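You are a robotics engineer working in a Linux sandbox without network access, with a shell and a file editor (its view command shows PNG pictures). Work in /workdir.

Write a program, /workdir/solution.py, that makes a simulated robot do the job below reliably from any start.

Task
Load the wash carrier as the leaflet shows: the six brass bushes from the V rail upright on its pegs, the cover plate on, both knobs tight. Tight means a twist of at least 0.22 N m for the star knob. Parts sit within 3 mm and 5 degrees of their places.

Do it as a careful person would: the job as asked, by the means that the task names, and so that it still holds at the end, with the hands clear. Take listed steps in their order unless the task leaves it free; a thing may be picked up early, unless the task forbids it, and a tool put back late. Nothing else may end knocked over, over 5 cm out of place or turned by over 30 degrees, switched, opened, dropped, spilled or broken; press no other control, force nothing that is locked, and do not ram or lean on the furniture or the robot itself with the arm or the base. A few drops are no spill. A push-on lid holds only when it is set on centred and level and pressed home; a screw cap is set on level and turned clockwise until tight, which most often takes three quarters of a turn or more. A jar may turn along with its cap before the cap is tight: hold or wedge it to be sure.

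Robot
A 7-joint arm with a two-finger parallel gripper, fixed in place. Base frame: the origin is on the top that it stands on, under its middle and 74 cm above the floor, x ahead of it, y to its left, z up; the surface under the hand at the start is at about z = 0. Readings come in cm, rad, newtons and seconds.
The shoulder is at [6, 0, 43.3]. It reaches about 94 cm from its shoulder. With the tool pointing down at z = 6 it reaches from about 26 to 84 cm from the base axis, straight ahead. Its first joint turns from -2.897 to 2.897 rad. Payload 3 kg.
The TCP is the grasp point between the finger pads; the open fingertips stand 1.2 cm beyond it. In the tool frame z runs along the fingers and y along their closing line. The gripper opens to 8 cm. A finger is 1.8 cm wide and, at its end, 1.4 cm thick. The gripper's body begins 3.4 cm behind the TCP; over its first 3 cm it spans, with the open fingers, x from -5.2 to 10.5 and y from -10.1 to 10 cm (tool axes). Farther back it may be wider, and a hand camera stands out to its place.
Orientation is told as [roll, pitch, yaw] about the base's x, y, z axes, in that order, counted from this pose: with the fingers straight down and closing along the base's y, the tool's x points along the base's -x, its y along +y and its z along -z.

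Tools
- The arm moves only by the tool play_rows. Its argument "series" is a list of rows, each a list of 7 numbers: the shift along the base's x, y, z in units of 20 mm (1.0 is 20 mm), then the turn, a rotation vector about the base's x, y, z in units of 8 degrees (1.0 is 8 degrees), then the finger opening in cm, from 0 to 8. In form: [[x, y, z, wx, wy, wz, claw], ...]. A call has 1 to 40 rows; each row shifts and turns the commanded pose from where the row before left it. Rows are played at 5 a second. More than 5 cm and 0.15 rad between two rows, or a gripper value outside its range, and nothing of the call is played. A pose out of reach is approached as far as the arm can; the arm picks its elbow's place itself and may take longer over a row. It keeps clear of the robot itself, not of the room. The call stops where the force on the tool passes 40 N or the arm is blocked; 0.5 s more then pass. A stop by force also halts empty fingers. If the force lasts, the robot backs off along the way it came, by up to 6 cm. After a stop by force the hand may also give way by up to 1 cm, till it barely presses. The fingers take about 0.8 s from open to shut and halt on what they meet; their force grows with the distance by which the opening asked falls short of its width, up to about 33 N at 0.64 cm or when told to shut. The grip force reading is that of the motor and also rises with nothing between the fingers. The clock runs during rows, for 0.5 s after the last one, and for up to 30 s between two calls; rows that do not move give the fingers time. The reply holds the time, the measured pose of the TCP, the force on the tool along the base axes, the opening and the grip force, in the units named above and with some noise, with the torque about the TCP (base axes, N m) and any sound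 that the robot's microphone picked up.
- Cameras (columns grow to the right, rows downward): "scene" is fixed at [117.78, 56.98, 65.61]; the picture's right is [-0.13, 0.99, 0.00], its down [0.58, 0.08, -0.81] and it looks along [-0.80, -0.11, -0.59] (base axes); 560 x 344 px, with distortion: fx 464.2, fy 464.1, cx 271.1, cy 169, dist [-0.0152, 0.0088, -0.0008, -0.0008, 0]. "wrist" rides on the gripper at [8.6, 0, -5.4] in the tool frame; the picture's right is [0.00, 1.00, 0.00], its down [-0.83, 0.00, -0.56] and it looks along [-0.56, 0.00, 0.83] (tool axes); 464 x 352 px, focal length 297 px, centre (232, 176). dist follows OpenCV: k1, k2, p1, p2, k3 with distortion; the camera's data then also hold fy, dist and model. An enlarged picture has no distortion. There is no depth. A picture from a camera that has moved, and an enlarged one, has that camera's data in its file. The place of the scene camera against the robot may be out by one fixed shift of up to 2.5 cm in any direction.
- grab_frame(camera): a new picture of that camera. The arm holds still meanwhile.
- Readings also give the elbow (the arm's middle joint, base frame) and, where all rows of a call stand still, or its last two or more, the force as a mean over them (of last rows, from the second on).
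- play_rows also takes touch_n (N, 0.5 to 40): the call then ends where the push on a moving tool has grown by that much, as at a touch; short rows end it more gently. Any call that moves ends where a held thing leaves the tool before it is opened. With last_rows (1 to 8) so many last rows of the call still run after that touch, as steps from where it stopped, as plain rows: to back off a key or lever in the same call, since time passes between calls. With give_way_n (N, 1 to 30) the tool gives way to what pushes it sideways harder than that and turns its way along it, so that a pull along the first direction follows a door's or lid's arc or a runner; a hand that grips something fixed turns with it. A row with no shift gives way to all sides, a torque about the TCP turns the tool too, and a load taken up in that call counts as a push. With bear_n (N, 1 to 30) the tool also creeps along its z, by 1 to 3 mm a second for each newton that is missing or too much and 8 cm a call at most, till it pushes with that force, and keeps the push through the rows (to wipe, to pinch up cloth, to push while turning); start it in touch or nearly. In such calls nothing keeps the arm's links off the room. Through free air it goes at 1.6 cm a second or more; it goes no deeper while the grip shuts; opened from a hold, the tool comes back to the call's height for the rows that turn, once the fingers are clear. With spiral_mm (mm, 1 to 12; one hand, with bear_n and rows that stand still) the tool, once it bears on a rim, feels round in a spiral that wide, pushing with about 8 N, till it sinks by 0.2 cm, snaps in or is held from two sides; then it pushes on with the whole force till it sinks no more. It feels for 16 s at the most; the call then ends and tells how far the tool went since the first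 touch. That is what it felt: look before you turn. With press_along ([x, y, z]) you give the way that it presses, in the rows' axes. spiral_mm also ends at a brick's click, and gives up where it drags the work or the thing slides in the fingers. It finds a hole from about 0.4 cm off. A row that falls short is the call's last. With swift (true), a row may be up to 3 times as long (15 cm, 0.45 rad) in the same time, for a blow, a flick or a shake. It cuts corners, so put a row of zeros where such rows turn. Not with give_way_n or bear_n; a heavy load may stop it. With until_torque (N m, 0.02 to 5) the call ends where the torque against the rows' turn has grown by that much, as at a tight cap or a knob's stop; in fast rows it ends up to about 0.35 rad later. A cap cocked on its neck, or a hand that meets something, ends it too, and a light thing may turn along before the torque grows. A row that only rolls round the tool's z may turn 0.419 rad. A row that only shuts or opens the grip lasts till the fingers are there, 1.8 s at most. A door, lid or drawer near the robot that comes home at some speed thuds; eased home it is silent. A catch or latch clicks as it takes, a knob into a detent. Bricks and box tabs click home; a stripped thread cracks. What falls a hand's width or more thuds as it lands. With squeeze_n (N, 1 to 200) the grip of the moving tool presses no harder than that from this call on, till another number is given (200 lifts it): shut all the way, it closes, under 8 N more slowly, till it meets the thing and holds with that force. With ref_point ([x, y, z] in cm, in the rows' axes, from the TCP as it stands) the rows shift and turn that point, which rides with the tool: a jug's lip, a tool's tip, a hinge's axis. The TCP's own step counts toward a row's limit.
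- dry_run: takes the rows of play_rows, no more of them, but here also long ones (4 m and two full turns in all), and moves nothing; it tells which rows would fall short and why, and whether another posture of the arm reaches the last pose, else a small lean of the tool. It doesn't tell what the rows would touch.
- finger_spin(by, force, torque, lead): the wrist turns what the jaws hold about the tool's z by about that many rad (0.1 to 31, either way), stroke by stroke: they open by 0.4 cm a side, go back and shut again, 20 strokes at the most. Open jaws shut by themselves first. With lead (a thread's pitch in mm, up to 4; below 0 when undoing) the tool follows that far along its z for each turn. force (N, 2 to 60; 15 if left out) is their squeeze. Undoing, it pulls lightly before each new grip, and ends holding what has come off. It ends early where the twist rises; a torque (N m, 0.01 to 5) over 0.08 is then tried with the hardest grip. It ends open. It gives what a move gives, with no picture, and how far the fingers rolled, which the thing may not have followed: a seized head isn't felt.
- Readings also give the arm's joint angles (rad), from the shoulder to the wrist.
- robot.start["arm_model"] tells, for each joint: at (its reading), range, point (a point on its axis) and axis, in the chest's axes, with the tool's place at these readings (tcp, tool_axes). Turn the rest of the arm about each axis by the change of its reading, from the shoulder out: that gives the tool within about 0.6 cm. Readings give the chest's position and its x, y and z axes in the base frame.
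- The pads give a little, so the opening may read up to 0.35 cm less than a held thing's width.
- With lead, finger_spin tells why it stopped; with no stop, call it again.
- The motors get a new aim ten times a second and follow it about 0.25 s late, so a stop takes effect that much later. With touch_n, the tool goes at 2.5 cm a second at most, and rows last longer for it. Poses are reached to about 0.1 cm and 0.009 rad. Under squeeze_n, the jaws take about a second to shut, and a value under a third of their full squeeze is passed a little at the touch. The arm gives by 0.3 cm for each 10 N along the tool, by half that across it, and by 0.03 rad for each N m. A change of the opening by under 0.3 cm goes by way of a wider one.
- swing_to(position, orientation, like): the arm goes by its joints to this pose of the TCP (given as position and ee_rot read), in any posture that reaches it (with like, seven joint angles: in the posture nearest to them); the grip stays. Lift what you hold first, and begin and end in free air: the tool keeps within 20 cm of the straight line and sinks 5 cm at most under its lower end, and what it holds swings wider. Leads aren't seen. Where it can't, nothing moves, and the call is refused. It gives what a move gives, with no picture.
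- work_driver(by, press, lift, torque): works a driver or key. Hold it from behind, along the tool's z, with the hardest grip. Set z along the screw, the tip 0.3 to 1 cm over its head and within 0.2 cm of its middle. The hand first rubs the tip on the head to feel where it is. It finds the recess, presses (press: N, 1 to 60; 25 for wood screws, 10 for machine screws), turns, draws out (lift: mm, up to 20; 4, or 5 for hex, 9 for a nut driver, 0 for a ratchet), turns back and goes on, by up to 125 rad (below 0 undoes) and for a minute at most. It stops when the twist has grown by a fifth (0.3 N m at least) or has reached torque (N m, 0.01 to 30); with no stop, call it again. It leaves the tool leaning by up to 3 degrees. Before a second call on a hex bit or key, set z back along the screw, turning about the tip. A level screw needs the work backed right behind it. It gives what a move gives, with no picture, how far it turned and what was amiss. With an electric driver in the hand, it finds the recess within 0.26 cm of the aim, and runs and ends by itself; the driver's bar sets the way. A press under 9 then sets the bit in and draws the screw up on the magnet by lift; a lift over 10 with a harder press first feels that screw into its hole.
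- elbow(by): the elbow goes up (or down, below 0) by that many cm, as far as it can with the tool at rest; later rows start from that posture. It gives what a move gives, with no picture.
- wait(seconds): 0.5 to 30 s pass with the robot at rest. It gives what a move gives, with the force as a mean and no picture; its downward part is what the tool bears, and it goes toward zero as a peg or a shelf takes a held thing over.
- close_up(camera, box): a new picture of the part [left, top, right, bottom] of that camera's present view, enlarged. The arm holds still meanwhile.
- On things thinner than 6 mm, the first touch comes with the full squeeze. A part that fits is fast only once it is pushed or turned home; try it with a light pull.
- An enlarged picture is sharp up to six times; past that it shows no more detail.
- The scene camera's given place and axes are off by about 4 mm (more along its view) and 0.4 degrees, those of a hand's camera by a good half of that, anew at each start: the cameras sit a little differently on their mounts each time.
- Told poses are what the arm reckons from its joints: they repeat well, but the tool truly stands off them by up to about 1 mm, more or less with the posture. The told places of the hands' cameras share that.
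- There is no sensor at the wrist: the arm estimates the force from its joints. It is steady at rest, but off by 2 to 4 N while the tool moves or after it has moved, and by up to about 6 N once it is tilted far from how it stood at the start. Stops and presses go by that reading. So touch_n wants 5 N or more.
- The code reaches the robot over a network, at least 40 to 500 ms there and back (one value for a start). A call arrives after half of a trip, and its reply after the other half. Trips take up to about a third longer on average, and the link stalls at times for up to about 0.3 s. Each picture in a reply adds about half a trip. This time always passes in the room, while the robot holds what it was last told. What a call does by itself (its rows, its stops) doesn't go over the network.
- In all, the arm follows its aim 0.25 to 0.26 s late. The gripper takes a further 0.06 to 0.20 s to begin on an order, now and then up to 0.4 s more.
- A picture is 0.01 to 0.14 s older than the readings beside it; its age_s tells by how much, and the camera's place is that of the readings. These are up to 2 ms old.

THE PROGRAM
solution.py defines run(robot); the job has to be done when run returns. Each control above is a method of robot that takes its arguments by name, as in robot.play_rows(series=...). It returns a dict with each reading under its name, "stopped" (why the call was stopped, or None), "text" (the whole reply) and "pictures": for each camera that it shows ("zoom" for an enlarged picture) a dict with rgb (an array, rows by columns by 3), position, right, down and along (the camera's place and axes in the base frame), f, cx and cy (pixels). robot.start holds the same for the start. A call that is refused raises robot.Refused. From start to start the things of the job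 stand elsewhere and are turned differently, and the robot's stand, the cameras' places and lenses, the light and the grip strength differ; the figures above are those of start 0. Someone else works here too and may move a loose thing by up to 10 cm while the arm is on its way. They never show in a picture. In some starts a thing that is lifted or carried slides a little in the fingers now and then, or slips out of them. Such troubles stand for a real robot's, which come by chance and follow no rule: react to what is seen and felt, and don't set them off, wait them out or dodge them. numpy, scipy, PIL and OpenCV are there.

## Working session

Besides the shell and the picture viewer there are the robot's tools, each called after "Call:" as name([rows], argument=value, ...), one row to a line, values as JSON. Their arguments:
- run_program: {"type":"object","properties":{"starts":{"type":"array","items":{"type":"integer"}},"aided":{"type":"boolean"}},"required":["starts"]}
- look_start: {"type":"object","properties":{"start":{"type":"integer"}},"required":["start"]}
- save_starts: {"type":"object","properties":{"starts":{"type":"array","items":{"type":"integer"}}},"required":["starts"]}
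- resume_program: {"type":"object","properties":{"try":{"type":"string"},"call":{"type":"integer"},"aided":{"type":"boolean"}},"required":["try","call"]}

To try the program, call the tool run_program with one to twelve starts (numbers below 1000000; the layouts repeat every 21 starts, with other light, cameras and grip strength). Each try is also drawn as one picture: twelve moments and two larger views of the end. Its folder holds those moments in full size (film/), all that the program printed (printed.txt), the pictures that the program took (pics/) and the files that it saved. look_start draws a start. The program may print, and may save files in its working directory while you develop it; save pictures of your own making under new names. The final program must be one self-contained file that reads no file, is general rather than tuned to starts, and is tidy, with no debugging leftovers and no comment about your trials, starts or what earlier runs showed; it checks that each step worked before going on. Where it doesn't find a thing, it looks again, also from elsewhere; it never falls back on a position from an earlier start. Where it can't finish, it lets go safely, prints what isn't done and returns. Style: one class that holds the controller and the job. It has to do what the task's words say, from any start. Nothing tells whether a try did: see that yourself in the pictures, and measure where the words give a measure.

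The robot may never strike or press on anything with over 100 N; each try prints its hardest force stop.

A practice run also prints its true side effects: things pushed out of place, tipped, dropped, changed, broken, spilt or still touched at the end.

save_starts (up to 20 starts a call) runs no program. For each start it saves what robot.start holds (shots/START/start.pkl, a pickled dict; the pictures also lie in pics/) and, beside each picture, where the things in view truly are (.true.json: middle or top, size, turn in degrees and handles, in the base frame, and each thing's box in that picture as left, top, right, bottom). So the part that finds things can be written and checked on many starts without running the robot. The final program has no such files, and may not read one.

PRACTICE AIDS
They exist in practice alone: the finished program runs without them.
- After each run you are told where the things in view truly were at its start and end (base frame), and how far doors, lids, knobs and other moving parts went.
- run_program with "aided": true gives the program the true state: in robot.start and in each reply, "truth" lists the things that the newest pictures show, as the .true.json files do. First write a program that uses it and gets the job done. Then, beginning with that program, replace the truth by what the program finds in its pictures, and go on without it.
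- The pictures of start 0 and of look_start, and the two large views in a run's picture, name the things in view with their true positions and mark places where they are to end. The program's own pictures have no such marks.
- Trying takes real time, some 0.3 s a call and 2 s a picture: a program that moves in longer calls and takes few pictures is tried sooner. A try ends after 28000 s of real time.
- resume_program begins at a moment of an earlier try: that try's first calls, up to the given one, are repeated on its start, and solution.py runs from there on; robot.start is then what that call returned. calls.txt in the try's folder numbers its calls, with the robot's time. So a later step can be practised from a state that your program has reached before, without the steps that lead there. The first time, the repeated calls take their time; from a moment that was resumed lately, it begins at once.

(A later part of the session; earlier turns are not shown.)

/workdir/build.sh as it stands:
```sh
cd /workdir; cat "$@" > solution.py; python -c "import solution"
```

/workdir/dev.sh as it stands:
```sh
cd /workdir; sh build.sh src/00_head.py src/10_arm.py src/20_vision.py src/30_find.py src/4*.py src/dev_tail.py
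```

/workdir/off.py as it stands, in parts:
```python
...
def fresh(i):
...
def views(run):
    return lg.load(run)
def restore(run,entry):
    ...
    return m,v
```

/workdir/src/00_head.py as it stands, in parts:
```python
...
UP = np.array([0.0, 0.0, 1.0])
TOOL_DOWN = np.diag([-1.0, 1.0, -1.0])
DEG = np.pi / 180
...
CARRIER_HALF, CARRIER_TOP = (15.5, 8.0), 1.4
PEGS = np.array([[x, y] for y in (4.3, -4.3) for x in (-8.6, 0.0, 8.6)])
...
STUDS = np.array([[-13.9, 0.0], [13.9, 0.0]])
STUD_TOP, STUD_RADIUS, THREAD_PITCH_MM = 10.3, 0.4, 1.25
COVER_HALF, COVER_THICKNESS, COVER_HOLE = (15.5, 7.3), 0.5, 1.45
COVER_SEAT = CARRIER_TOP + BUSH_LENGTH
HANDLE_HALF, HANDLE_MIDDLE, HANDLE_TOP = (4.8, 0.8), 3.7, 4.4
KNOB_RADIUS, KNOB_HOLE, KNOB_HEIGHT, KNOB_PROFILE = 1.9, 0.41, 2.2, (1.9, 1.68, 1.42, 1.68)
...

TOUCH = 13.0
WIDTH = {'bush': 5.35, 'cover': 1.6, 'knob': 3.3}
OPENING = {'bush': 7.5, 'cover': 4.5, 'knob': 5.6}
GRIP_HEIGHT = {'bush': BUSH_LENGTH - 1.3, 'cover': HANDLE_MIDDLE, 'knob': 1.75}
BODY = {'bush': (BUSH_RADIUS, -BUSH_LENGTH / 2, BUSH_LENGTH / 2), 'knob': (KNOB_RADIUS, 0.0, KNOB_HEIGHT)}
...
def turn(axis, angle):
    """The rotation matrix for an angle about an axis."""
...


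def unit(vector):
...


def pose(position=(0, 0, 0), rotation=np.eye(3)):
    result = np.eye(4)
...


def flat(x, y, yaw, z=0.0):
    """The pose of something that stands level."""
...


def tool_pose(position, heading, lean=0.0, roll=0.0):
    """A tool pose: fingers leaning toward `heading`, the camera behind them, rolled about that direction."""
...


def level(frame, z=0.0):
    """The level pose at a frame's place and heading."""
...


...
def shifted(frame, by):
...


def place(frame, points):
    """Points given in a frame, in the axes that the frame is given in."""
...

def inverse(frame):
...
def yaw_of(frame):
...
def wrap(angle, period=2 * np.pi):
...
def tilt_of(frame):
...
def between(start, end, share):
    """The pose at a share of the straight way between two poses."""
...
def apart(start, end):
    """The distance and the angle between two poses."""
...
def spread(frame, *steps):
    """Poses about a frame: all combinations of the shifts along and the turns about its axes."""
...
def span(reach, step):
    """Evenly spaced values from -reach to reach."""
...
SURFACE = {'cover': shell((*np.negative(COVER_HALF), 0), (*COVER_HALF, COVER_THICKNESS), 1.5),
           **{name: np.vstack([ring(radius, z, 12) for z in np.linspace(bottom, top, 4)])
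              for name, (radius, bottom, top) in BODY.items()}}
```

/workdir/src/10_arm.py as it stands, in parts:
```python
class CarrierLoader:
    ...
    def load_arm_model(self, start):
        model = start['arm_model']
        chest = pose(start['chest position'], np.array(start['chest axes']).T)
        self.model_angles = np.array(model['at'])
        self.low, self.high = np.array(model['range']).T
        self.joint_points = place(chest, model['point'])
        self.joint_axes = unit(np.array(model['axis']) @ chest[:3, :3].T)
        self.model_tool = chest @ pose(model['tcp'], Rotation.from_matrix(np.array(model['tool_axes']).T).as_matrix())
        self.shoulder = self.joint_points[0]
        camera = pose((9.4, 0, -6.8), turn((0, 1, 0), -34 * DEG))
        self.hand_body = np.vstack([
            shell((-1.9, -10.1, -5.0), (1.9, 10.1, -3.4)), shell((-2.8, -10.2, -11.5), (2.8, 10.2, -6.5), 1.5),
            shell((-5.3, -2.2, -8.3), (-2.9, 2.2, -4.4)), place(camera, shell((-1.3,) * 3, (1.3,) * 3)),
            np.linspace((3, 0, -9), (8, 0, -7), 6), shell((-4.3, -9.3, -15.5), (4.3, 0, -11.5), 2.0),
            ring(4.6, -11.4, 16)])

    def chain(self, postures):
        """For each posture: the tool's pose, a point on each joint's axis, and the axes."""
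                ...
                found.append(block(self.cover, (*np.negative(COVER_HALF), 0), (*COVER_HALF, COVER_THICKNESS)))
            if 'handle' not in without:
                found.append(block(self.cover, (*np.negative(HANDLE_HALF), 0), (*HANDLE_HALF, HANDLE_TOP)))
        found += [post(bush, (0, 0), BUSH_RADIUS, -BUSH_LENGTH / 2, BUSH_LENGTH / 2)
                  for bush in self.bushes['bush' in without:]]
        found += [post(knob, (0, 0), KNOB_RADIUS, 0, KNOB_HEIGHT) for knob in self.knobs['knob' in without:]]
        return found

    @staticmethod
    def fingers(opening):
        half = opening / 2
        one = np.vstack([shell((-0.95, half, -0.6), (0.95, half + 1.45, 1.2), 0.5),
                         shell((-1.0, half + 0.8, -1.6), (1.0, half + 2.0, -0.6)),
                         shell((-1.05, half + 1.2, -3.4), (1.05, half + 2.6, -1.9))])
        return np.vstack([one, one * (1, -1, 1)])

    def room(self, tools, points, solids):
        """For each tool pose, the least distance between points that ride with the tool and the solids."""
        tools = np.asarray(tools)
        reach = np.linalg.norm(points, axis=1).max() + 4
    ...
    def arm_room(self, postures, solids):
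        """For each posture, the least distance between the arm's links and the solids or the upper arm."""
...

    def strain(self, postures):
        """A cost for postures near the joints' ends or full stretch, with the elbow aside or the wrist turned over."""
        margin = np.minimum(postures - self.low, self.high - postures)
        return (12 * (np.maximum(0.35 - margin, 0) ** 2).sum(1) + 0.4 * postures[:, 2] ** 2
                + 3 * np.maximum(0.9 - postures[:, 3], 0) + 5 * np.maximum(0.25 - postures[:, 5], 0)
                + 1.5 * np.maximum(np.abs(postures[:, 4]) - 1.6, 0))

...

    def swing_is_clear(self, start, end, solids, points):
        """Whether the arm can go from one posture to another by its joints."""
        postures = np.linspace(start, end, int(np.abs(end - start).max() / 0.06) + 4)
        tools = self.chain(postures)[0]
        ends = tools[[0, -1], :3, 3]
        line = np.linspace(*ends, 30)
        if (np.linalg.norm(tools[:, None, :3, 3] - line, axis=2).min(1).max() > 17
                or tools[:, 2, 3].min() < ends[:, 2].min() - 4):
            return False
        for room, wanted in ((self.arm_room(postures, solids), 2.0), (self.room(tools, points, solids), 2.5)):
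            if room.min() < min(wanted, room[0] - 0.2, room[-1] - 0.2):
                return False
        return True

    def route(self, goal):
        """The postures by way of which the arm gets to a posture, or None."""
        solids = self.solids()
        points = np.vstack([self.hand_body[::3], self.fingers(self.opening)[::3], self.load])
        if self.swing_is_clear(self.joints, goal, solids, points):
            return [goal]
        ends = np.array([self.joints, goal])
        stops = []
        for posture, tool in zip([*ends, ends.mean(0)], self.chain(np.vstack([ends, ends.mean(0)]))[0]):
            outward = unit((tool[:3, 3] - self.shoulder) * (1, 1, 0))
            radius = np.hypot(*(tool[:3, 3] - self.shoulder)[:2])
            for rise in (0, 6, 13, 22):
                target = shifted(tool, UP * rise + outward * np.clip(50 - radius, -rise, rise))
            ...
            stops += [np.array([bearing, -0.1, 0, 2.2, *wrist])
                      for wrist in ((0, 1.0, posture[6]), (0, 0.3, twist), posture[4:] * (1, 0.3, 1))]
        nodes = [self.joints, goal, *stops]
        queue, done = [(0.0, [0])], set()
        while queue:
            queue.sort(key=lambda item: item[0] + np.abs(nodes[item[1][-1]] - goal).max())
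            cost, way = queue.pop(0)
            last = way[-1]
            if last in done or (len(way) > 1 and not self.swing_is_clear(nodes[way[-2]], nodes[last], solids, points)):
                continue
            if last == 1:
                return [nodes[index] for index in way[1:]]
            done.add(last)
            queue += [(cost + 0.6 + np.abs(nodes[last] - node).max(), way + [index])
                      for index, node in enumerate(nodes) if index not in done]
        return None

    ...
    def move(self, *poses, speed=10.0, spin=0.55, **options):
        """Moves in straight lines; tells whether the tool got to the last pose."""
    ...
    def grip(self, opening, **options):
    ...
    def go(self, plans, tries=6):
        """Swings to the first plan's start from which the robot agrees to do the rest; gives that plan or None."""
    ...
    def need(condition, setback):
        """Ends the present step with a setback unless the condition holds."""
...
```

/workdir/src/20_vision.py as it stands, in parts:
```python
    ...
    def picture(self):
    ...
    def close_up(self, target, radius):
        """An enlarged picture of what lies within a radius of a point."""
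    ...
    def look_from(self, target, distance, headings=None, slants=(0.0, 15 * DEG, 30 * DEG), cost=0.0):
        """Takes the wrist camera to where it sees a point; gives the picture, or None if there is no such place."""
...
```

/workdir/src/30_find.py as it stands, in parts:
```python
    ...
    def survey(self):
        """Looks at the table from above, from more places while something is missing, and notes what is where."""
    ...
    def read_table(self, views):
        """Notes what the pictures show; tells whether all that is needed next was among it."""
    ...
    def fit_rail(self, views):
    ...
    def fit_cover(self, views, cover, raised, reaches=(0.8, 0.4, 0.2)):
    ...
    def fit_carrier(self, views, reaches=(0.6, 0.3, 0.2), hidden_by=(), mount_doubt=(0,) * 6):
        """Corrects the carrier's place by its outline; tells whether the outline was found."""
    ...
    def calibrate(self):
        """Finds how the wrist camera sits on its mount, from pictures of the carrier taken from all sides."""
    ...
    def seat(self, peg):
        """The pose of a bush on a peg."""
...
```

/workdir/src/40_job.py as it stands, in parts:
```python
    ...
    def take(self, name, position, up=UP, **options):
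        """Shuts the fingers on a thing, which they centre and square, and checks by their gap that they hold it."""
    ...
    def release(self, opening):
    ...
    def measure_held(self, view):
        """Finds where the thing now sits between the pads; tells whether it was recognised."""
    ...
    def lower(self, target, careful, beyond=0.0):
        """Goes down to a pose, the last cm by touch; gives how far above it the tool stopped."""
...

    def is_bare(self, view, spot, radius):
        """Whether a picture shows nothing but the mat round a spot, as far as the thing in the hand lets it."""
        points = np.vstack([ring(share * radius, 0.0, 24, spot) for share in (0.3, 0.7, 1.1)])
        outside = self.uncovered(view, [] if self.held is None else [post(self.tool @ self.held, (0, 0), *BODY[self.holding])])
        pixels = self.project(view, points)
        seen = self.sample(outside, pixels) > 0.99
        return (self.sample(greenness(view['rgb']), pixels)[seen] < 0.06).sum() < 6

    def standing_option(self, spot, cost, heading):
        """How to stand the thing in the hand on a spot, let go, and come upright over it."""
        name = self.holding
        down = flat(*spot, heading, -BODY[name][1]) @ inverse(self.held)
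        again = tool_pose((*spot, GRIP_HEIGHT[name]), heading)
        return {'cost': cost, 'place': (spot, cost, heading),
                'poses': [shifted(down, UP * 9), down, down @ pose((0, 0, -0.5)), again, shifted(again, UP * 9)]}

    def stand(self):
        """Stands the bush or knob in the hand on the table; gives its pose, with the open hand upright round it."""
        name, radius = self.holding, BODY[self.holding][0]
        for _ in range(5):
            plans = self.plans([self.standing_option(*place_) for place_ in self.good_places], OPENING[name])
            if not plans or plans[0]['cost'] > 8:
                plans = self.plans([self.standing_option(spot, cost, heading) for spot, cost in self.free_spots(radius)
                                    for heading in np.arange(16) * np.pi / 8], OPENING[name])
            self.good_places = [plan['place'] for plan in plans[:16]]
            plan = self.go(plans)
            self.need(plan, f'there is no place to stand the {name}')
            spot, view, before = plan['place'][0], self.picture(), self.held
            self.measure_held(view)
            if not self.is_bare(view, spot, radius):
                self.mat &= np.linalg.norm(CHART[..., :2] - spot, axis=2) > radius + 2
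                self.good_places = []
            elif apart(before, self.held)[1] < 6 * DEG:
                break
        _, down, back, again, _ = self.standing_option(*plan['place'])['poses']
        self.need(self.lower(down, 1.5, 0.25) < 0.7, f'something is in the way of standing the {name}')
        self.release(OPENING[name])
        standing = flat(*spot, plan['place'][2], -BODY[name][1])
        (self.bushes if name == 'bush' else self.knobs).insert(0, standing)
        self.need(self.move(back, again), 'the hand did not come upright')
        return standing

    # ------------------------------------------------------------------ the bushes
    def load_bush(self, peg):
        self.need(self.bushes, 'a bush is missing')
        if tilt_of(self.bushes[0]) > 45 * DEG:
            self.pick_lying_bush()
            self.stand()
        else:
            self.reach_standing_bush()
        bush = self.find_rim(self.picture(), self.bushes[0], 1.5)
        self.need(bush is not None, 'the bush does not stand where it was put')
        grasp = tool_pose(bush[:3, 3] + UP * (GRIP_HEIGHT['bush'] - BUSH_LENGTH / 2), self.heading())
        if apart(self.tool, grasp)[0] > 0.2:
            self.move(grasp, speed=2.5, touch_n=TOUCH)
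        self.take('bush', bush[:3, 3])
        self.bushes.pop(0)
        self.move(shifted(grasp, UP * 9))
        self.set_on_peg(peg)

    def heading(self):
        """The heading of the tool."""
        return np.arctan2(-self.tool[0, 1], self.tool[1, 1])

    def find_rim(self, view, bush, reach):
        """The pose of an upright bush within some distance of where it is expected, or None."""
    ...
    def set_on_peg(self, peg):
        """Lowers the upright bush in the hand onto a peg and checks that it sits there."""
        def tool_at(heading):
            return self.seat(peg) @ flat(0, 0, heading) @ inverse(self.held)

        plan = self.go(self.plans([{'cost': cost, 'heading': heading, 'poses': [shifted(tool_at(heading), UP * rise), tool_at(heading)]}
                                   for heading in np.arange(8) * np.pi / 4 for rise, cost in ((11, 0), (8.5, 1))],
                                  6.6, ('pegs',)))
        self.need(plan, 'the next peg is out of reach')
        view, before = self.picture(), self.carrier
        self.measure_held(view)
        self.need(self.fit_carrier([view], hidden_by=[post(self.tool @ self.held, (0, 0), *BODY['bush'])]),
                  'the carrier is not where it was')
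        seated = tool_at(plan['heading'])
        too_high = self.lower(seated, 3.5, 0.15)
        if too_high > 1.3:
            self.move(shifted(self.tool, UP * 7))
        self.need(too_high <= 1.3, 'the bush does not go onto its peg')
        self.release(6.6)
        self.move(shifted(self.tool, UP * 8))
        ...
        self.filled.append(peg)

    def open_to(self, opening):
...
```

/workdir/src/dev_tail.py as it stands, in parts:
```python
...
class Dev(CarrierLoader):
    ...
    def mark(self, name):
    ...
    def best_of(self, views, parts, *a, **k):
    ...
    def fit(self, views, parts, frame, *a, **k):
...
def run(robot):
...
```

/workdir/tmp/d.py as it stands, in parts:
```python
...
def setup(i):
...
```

View /workdir/tmp/m.png

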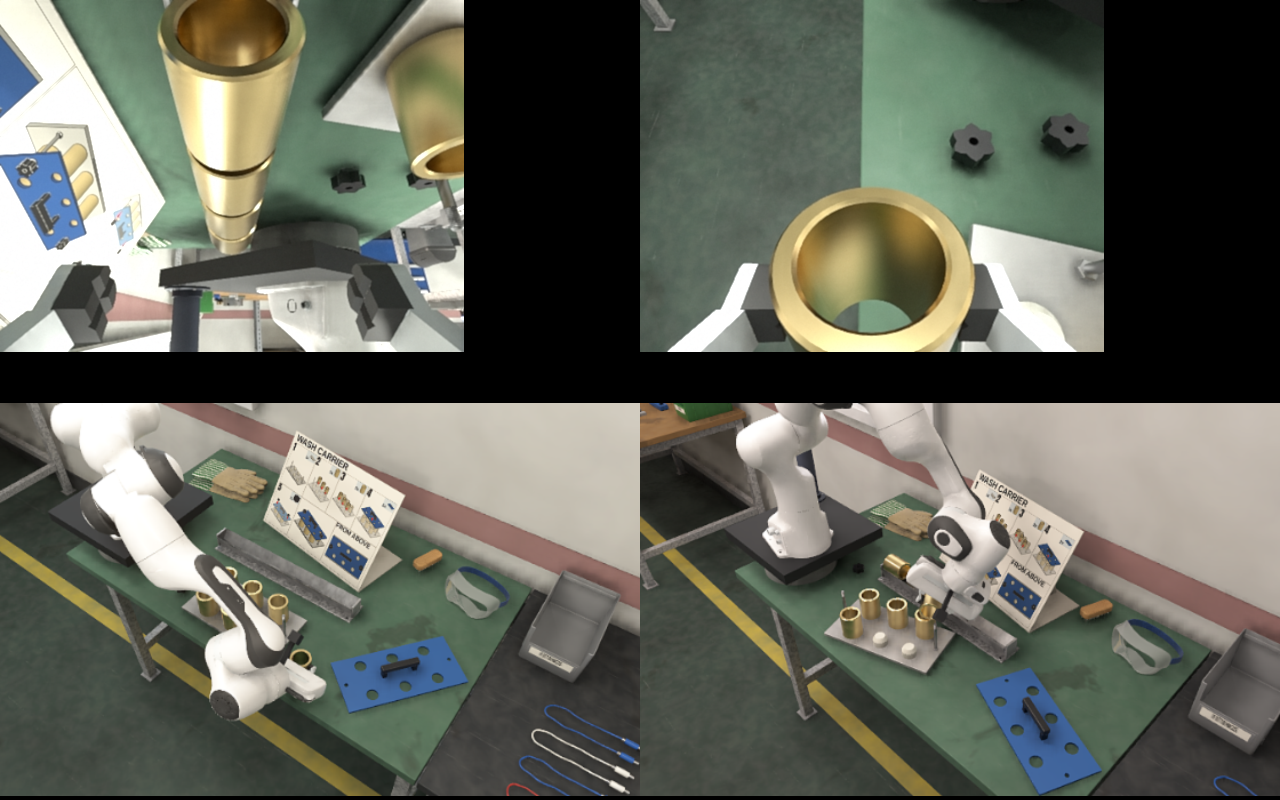

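```bash
cd /workdir && python - <<'EOF'
p='/workdir/src/10_arm.py'; s=open(p).read()
a=s.index("    def swing_is_clear("); b=s.index("    def route(")
s=s[:a]+'''    def swing_is_clear(self, start, end, solids, points, tight_ends):
        """Whether the arm can go from one posture to another by its joints.

        The ends that are marked as tight may lie nearer to things than the rest of the way.
        """
        postures = np.linspace(start, end, int(np.abs(end - start).max() / 0.05) + 4)
        tools = self.chain(postures)[0]
        ends = tools[[0, -1], :3, 3]
        distances = np.linalg.norm(tools[:, None, :3, 3] - np.linspace(*ends, 30), axis=2)
        if distances.min(1).max() > 17 or tools[:, 2, 3].min() < ends[:, 2].min() - 4:
            return False
        for room, wanted in ((self.arm_room(postures, solids), 2.0), (self.room(tools, points, solids), 3.0)):
            for index in np.array([0, -1])[list(tight_ends)]:
                wanted = np.minimum(wanted, room[index] - 0.3 + 0.08 * distances[:, index])
            if (room < wanted).any():
                return False
        return True

'''+s[b:]
s=s.replace("if self.swing_is_clear(self.joints, goal, solids, points):","if self.swing_is_clear(self.joints, goal, solids, points, (True, True)):")
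s=s.replace('''            if last in done or (len(way) > 1 and not self.swing_is_clear(nodes[way[-2]], nodes[last], solids, points)):
                continue''','''            if last in done or (last and not self.swing_is_clear(nodes[way[-2]], nodes[last], solids, points,
                                                                 (way[-2] == 0, last == 1))):
                continue''')
s=s.replace('''        self.shoulder = self.joint_points[0]
''','''        self.shoulder = self.joint_points[0]
        self.wrist_on_tool = place(inverse(self.model_tool), self.joint_points[4])
''')
s=s.replace('''    def strain(self, postures):''','''    def stretch(self, tools):
        """For each tool pose, how far from the shoulder the wrist has to be."""
        along = tools[..., :3, 2]
        way = self.shoulder - tools[..., :3, 3] - self.wrist_on_tool[2] * along
        aside = np.linalg.norm(np.cross(way, along), axis=-1) - np.hypot(*self.wrist_on_tool[:2])
        return np.hypot(aside, (way * along).sum(-1))

    def strain(self, postures):''')
open(p,'w').write(s)

p='/workdir/src/40_job.py'; s=open(p).read()
s=s.replace('''    def is_bare(''','''    def set_down(self, goal, careful):
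        """Lowers the thing in the hand to a pose; gives how far above it the thing stopped."""
        if self.lower(goal @ inverse(self.held), careful, 0.2) > 0.3:
            self.measure_held(self.picture())
        return (self.tool @ self.held)[2, 3] - goal[2, 3]

    def is_bare(''')
a=s.index("    def standing_option("); b=s.index("    def stand(self)")
s=s[:a]+'''    def standing_option(self, spot, cost, heading):
        """How to stand the thing in the hand on a spot, let go, and come upright over it.

        Where the hand can't lean far enough, the thing is set on its edge, from which it settles by itself.
        """
        radius, bottom, _ = BODY[self.holding]
        short = max(0.0, np.arctan2(self.held[0, 2], -self.held[2, 2]) - 66 * DEG)
        goal = flat(*spot, heading) @ pose((-radius, 0, 0), turn((0, 1, 0), -short)) @ pose((radius, 0, -bottom))
        down, again = goal @ inverse(self.held), tool_pose((*spot, GRIP_HEIGHT[self.holding]), heading)
        return {'cost': cost, 'place': (spot, cost, heading), 'goal': goal,
                'poses': [shifted(down, UP * 9), down, down @ pose((0, 0, -0.5 - 5 * short)), again, shifted(again, UP * 9)]}

'''+s[b:]
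s=s.replace('''        _, down, back, again, _ = self.standing_option(*plan['place'])['poses']
        self.need(self.lower(down, 1.5, 0.25) < 0.7, f'something is in the way of standing the {name}')
        self.release(OPENING[name])
        standing = flat(*spot, plan['place'][2], -BODY[name][1])
        (self.bushes if name == 'bush' else self.knobs).insert(0, standing)
        self.need(self.move(back, again), 'the hand did not come upright')
        return standing
''','''        plan = self.standing_option(*plan['place'])
        self.need(self.set_down(plan['goal'], 2.5) < 0.7, f'something is in the way of standing the {name}')
        back, again = self.tool @ inverse(plan['poses'][1]) @ plan['poses'][2], plan['poses'][3]
        self.release(OPENING[name])
        (self.bushes if name == 'bush' else self.knobs).insert(0, flat(*spot, plan['place'][2], -BODY[name][1]))
        self.need(self.move(back, again), 'the hand did not come upright')
''').replace('''"""Stands the bush or knob in the hand on the table; gives its pose, with the open hand upright round it."""''','''"""Stands the bush or knob in the hand on the table and leaves the open hand upright round it."""''')
s=s.replace('''        seated = tool_at(plan['heading'])
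        too_high = self.lower(seated, 3.5, 0.15)
''','''        too_high = self.set_down(self.seat(peg) @ flat(0, 0, plan['heading']), 3.8)
''').replace("view, before = self.picture(), self.carrier\n","view = self.picture()\n")
open(p,'w').write(s)
EOF
python - <<'EOF'
import sys; sys.path.insert(0,'/workdir')
import subprocess; subprocess.run('sh dev.sh',shell=True,cwd='/workdir')
from off import *
L=views('012_start0'); m,v=restore('012_start0',L[-1]); m.wrist_on_tool=fresh(0).wrist_on_tool; m.measure_held(v)
o=m.standing_option(np.array([43.2,21.2]),0,45*DEG)
for p in o['poses']: print(p[:3,3], tilt_of(p@pose(rotation=TOOL_DOWN))/DEG)
print(place(o['goal'],SURFACE['bush'])[:,2].min(), len(m.plans([o],7.5)))
EOF
cat > src/41_cover.py <<'EOF'

    # ------------------------------------------------------------------ the cover

    def put_cover_on(self):
        for _ in range(3):
            self.locate_cover()
            plans = self.plans(self.cover_options(), OPENING['cover'], ('handle',))
            if plans and self.stretch(plans[0]['poses'][1]) < LONGEST_STRETCH + 0.7:
                break
            self.drag_cover()
        self.need(plans, 'the cover is out of reach')
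        self.check_bushes(self.heading(plans[0]['poses'][-1]))
        self.seat_cover(self.fetch_cover(plans))

    def locate_cover(self):
        """Corrects the cover's pose from close by."""
        outward = np.arctan2(*(self.cover[:2, 3] - self.shoulder[:2])[::-1])
        view = self.look_from(place(self.cover, (0, 0, COVER_THICKNESS)), 33, outward + np.pi + span(np.pi, np.pi / 4)[1:],
                              np.array([10, 25, 40]) * DEG)
        self.need(view, 'the cover can not be looked at')
        cover, share = self.fit_cover([view], self.cover, self.cover[2, 3] > 0.5)
        self.need(share > 0.55, 'the cover is not where it was')
        self.cover = cover

    @staticmethod
    def handle_grasps(rolls=(0,)):
        """Tool poses on the cover's handle, in the cover's axes, each with a cost."""
        return [(tool_pose((0, 0, HANDLE_MIDDLE + 0.012 * abs(roll)), side, lean * DEG, roll * DEG) @ pose((0, 0, -0.3)),
                 0.02 * abs(lean) + 0.08 * abs(roll))
                for side in (0, np.pi) for lean in (0, 12, -12, 24, -24, -34) for roll in rolls]

    def cover_options(self):
        """Ways to grip the cover and to carry it, level, onto the studs."""
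        options = []
        for (grasp, cost), side in itertools.product(self.handle_grasps(), (0, np.pi)):
            start, end = self.cover @ grasp, self.carrier @ flat(0, 0, side, COVER_SEAT) @ grasp
            options.append({'cost': cost + 0.2 * apart(start, end)[1], 'side': side, 'grasp': grasp,
                            'poses': [shifted(start, UP * 6), start, shifted(start, UP * (COVER_SEAT + 6 - self.cover[2, 3])),
                                      shifted(end, UP * 6), end]})
        return options

    def nearer_place(self):
        """The pose to which the cover can be slid so that the arm can lift it level."""
        inward = unit((self.shoulder - self.cover[:3, 3]) * (1, 1, 0))
        places = spread(self.cover, span(10, 1), span(10, 1), [0], [0], [0], span(0.45, 0.15))
        shifts = places[:, :3, 3] - self.cover[:3, 3]
        places = places[shifts @ inward > 0.5 * np.linalg.norm(shifts, axis=1)]
        stretch = np.min([self.stretch(places @ grasp) for grasp, cost in self.handle_grasps() if cost < 0.6], 0)
        costs = (3 * np.maximum(stretch - LONGEST_STRETCH + 0.7, 0)
                 + np.array([apart(self.cover, one) for one in places]) @ (0.1, 1.5))
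        solids = self.solids(('table', 'plate', 'handle'))
        ways = np.array([[between(self.cover, one, share) for share in (0.3, 0.65, 1)] for one in places])
        room = self.room(ways.reshape(-1, 4, 4), SURFACE['cover'], solids).reshape(-1, 3).min(1)
        costs += 1.5 * np.maximum(1.5 - room, 0) + 99 * (room < 0.4)
        self.need(costs.min() < 99, 'there is no room to slide the cover nearer')
        return places[costs.argmin()]

    def reach_handle(self, plans):
        """Lowers the open fingers round the cover's handle by one of the plans; gives that plan."""
        self.open_to(OPENING['cover'])
        plan = self.go(plans)
        self.need(plan, 'the cover is out of reach')
        cover, share = self.fit_cover([self.picture()], self.cover, self.cover[2, 3] > 0.5, (0.5, 0.3, 0.2))
        self.need(share > 0.5, 'the cover is not where it was')
        self.cover = cover
        self.need(self.lower(cover @ plan['grasp'], 2.5) < 0.4, 'the fingers met something beside the handle')
        return plan

    def drag_cover(self):
        """Slides the cover nearer, with the hand rolled outward for reach and a grip too light to tip it."""
        goal = self.nearer_place()
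        plan = self.reach_handle(self.plans(
            [{'cost': cost, 'grasp': grasp, 'poses': [shifted(self.cover @ grasp, UP * 6), self.cover @ grasp, goal @ grasp]}
             for grasp, cost in self.handle_grasps(range(-30, 31, 6))], OPENING['cover'], ('handle',)))
        self.grip(0, squeeze_n=12)
        self.move(goal @ plan['grasp'], speed=2.5, spin=0.15, touch_n=25)
        self.cover = level(self.tool @ inverse(plan['grasp']))
        self.grip(OPENING['cover'], squeeze_n=200)
        self.move(shifted(self.tool, UP * 7))

    def check_bushes(self, heading):
        """Looks from above, with the hand at a heading, where exactly the carrier is and whether it is fully loaded."""
        view = self.look_from(place(self.carrier, (0, 0, CARRIER_TOP)), 31, heading + np.array([0, 1, -1, 2]) * np.pi / 2, cost=2.0)
        self.need(view and self.fit_carrier([view]), 'the carrier is not where it was')
        self.filled = [peg for peg in self.filled if self.find_rim(view, self.seat(peg), 0.3) is not None]
        self.need(len(self.filled) == len(PEGS), 'not all bushes sit on their pegs')

    def fetch_cover(self, plans):
        """Brings the cover over the studs; gives the pose in which it is to end."""
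        plan = self.reach_handle(plans)
        self.take('cover', self.cover[:3, 3], self.cover[:3, 2])
        self.move(shifted(self.tool, UP * 2), speed=3.0)
        self.need(self.move(*plan['poses'][2:4], speed=9.0), 'the cover could not be carried over the studs')
        return self.carrier @ flat(0, 0, plan['side'], COVER_SEAT)

    def seat_cover(self, seat):
        self.seat_goal = seat
EOF
python - <<'EOF'
p='/workdir/src/40_job.py'; s=open(p).read()
s=s.replace('''    def heading(self):
        """The heading of the tool."""
        return np.arctan2(-self.tool[0, 1], self.tool[1, 1])
''','''    @staticmethod
    def heading(tool):
        return np.arctan2(-tool[0, 1], tool[1, 1])
''').replace("self.heading())","self.heading(self.tool))")
open(p,'w').write(s)
p='/workdir/src/00_head.py'; s=open(p).read()
s=s.replace("TOUCH = 13.0\n","TOUCH, LONGEST_STRETCH = 13.0, 69.8\n")
open(p,'w').write(s)
EOF
sh dev.sh; cat > tmp/e.py <<'EOF'
import sys; sys.path.insert(0,'.'); sys.path.insert(0,'tmp')
from d import *
for i in range(20):
    m=setup(i); out=[]
    for k in range(2):
        t=time.time(); p=m.plans(m.cover_options(),4.5,('handle',))
        if p: out.append('plan cost %.1f stretch %.1f room %.1f'%(p[0]['cost'],m.stretch(p[0]['poses'][1]),p[0]['room']))
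        if p and m.stretch(p[0]['poses'][1])<LONGEST_STRETCH+0.7: break
        g=m.nearer_place()
        d=m.plans([{'cost': cost, 'grasp': grasp, 'poses': [shifted(m.cover @ grasp, UP * 6), m.cover @ grasp, g @ grasp]} for grasp, cost in m.handle_grasps(range(-30, 31, 6))], 4.5, ('handle',))
        out.append('DRAG %.1f cm %.0f deg clear %.1f'%(*(np.array(apart(m.cover,g))/(1,DEG)),m.room([g],SURFACE['cover'],m.solids(('table','plate','handle')))[0])+(' cost %.1f room %.1f st %.1f %.1fs'%(d[0]['cost'],d[0]['room'],m.stretch(d[0]['poses'][1]),time.time()-t) if d else ' NONE')); m.cover=g
    print(i,' | '.join(out))
EOF
python tmp/e.py
```

```text
[42.47 20.43 14.17] 66.00033299355911
[42.47 20.43  5.17] 66.00033299355911
[43.77 21.74  5.99] 66.00033299355911
[43.2 21.2  5.4] 0.0
[43.2 21.2 14.4] 0.0
0.0 1
0 DRAG 10.8 cm 9 deg clear 1.0 cost 4.5 room 0.8 st 70.9 3.3s | plan cost 1.0 stretch 70.1 room 2.1
1 plan cost 1.6 stretch 69.6 room 2.1
2 DRAG 5.7 cm 0 deg clear 3.5 cost 3.3 room 1.1 st 71.3 2.5s | plan cost 1.3 stretch 70.3 room 2.1
3 plan cost 2.5 stretch 71.1 room 1.9 | DRAG 2.2 cm 0 deg clear 9.1 cost 1.6 room 1.9 st 71.1 2.4s | plan cost 1.7 stretch 69.1 room 1.9
4 DRAG 12.8 cm 0 deg clear 2.1 cost 3.6 room 1.2 st 71.6 2.2s | plan cost 0.8 stretch 69.6 room 2.3
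5 plan cost 2.6 stretch 70.9 room 1.9 | DRAG 2.0 cm 9 deg clear 1.7 cost 1.4 room 1.9 st 70.9 1.9s | plan cost 2.0 stretch 71.4 room 2.1 | DRAG 1.4 cm 0 deg clear 0.8 cost 1.1 room 1.9 st 69.0 2.0s
6 plan cost 3.9 stretch 70.7 room 1.3 | DRAG 5.0 cm 17 deg clear 0.5 cost 2.9 room 1.9 st 71.9 2.0s | plan cost 1.5 stretch 69.1 room 1.9
7 DRAG 6.4 cm 0 deg clear 6.1 cost 4.7 room 1.1 st 71.7 2.2s | plan cost 1.4 stretch 70.4 room 2.1Traceback (most recent call last):
  File "/workdir/tmp/e.py", line 9, in <module>
    g=m.nearer_place()
  File "/workdir/solution.py", line 1379, in nearer_place
    self.need(costs.min() < 99, 'there is no room to slide the cover nearer')
    ~~~~~~~~~^^^^^^^^^^^^^^^^^^^^^^^^^^^^^^^^^^^^^^^^^^^^^^^^^^^^^^^^^^^^^^^^
  File "/workdir/solution.py", line 597, in need
    raise RuntimeError(setback)
RuntimeError: there is no room to slide the cover nearer
```

```bash
cd /workdir && python - <<'EOF'
p='/workdir/src/41_cover.py'; s=open(p).read()
s=s.replace("if plans and self.stretch(plans[0]['poses'][1]) < LONGEST_STRETCH + 0.7:","if plans:")
s=s.replace("        return options\n\n    def nearer","        return [option for option in options if self.stretch(option['poses'][1]) < LONGEST_STRETCH]\n\n    def nearer")
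s=s.replace("stretch - LONGEST_STRETCH + 0.7, 0)","stretch - LONGEST_STRETCH + 1.2, 0)")
open(p,'w').write(s)
EOF
sed -i 's/13.0, 69.8/13.0, 71.2/' src/00_head.py; sed -i "s/if p and m.stretch.*: break/if p: break/" tmp/e.py; sh dev.sh; python tmp/e.py
```

```text
0 DRAG 10.8 cm 9 deg clear 1.0 cost 4.5 room 0.8 st 70.9 1.9s | plan cost 1.0 stretch 70.1 room 2.1
1 plan cost 1.6 stretch 69.6 room 2.1
2 DRAG 4.5 cm 0 deg clear 3.5 cost 3.3 room 1.1 st 71.3 1.4s | plan cost 1.5 stretch 69.9 room 1.9
3 plan cost 2.5 stretch 71.1 room 1.9
4 DRAG 8.0 cm 9 deg clear 1.4 cost 3.6 room 1.2 st 71.6 1.4s | plan cost 0.8 stretch 69.9 room 2.3
5 plan cost 2.6 stretch 70.9 room 1.9
6 plan cost 3.9 stretch 70.7 room 1.3
7 DRAG 5.4 cm 0 deg clear 6.1 cost 4.4 room 1.1 st 71.7 1.1s | plan cost 1.6 stretch 69.9 room 1.9
8 DRAG 2.2 cm 0 deg clear 2.2 cost 1.8 room 1.9 st 71.2 1.2s | plan cost 1.7 stretch 69.9 room 1.9
9 plan cost 4.4 stretch 70.1 room 1.3
10 plan cost 3.2 stretch 71.1 room 1.3
11 DRAG 7.8 cm 26 deg clear 1.6 NONE | plan cost 1.0 stretch 70.8 room 2.3
12 DRAG 5.7 cm 9 deg clear 1.7 cost 2.2 room 1.4 st 70.4 1.4s | plan cost 1.0 stretch 70.2 room 2.3
13 DRAG 8.1 cm 0 deg clear 1.9 cost 4.0 room 0.9 st 71.1 1.6s | plan cost 0.8 stretch 70.1 room 2.3
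14 DRAG 11.2 cm 0 deg clear 2.4 cost 3.9 room 1.0 st 71.6 1.3s | plan cost 1.6 stretch 69.3 room 1.9
15 DRAG 3.2 cm 9 deg clear 0.9 cost 4.5 room 0.9 st 71.8 1.8s | plan cost 1.6 stretch 69.9 room 1.9
16 DRAG 3.0 cm 9 deg clear 2.6 cost 1.6 room 1.5 st 69.6 1.4s | plan cost 1.2 stretch 69.7 room 2.1
17 DRAG 3.6 cm 0 deg clear 1.6 cost 2.8 room 1.2 st 71.3 1.7s | plan cost 1.6 stretch 69.7 room 1.9
18 plan cost 1.4 stretch 68.6 room 2.1
19 plan cost 2.8 stretch 70.8 room 1.3
```

```bash
cd /workdir && python - <<'EOF'
p='/workdir/src/41_cover.py'; s=open(p).read()
a=s.index("        goal = self.nearer_place()"); b=s.index("        self.grip(0, squeeze_n=12)")
s=s[:a]+'''        nearer = self.nearer_place()
        for share in (1.0, 0.5, 0.25):
            goal = between(self.cover, nearer, share)
            plans = self.plans([{'cost': cost, 'grasp': grasp,
                                 'poses': [shifted(self.cover @ grasp, UP * 6), self.cover @ grasp, goal @ grasp]}
                                for grasp, cost in self.handle_grasps(range(-30, 31, 6))], OPENING['cover'], ('handle',))
            if plans:
                break
        plan = self.reach_handle(plans)
'''+s[b:]
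s=s.replace("        for _ in range(3):\n            self.locate_cover()","        for _ in range(4):\n            self.locate_cover()")
open(p,'w').write(s)
EOF
cat > src/42_knob.py <<'EOF'

    # ------------------------------------------------------------------ the knobs

    def put_knob_on(self, stud):
        self.pick_knob()
        self.start_knob(stud)

    def recognise_knob(self, view, knob, reach):
        """The pose of an upright knob within some distance of where it is expected, or None."""
        parts = [(self.hole_outline, darkness), (self.star_outline, None)]
        steps = span(reach, 0.12)
        knob, score = self.best_of([view], parts, spread(knob, steps, steps, [0], [0], [0], np.arange(-3, 3) * 10 * DEG), 0.15, 40.0)
        return self.fit([view], parts, knob, (0.3, 0.3, 0, 0, 0, 0.2), (0.2, 0.1))[0] if score > 0.55 else None

    def pick_knob(self):
        """Checks the next knob from close by and ends with it in the upright hand."""
        self.need(self.knobs, 'a knob is missing')
        self.open_to(OPENING['knob'])
        top = place(self.knobs[0], (0, 0, KNOB_HEIGHT))
        view = (self.look_from(top, 19, slants=np.array([0, 15, 30, 42]) * DEG)
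                or self.look_from(top, 28, slants=np.array([0, 15, 30, 42]) * DEG))
        self.need(view, 'the next knob can not be looked at')
        knob = self.recognise_knob(self.close_up(top, 4.5), self.knobs[0], 2.0)
        if knob is None:
            self.false_knobs.append(self.knobs.pop(0)[:3, 3])
        self.need(knob is not None, 'what looked like a knob is none, or has been moved')
        self.knobs[0] = knob
        options = []
        for side, lean in itertools.product(np.arange(6) * np.pi / 3, (0, 15, -15, 28, -30, -42)):
            grasp = tool_pose((0, 0, GRIP_HEIGHT['knob'] - 0.3), side, lean * DEG) @ pose((0, 0, -0.3))
            options.append({'cost': 0.03 * abs(lean) + 2.0 * (lean != 0), 'grasp': grasp, 'lean': lean,
                            'poses': [shifted(knob @ grasp @ pose((0, 0, -4)), UP * 1.5), knob @ grasp]})
        plan = self.go(self.plans(options, self.opening, ('knob', 'table')))
        self.need(plan, 'the next knob is out of reach')
        found = self.recognise_knob(self.close_up(top, 3.5), knob, 0.6)
        self.need(found is not None, 'the next knob is not where it was')
        self.knobs[0] = flat(*found[:2, 3], yaw_of(knob) + wrap(yaw_of(found) - yaw_of(knob), np.pi / 3))
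        self.need(self.move(self.knobs[0] @ plan['grasp'], speed=2.5, touch_n=TOUCH), 'the fingers met something beside the knob')
        self.take('knob', self.knobs[0][:3, 3])
        self.knobs.pop(0)
        self.move(plan['poses'][0])
        if plan['lean']:
            self.stand()
            self.take('knob', self.knobs[0][:3, 3])
            self.knobs.pop(0)
            self.move(shifted(self.tool, UP * 8))

    def stud_tip(self, stud, heading=0.0):
        return flat(*place(self.cover, (*STUDS[stud], 0))[:2], heading, STUD_TOP)

    def start_knob(self, stud):
        plan = self.go(self.plans([{'cost': 0, 'poses': [shifted(self.stud_tip(stud, heading), UP * rise) @ inverse(self.held) for rise in (4, 0)]}
                                   for heading in np.arange(16) * np.pi / 8], WIDTH['knob'] + 1))
        self.need(plan, 'the stud is out of reach')
        self.measure_held(self.close_up(place(self.tool @ self.held, (0, 0, KNOB_HEIGHT)), 2.5))
EOF
cat > dev_main.py <<'EOF'
views = m.survey(); m.calibrate(); m.fit_rail(views); m.read_table(views)
for peg in range(6): m.load_bush(peg)
m.put_cover_on()
seat = m.seat_goal
m.measure_held(m.picture())
h = m.set_down(seat, 3.0)
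m.picture()
print('cover too high', h, m.force)
m.mark('end')
EOF
sh dev.sh
```

```text
(no output)
```

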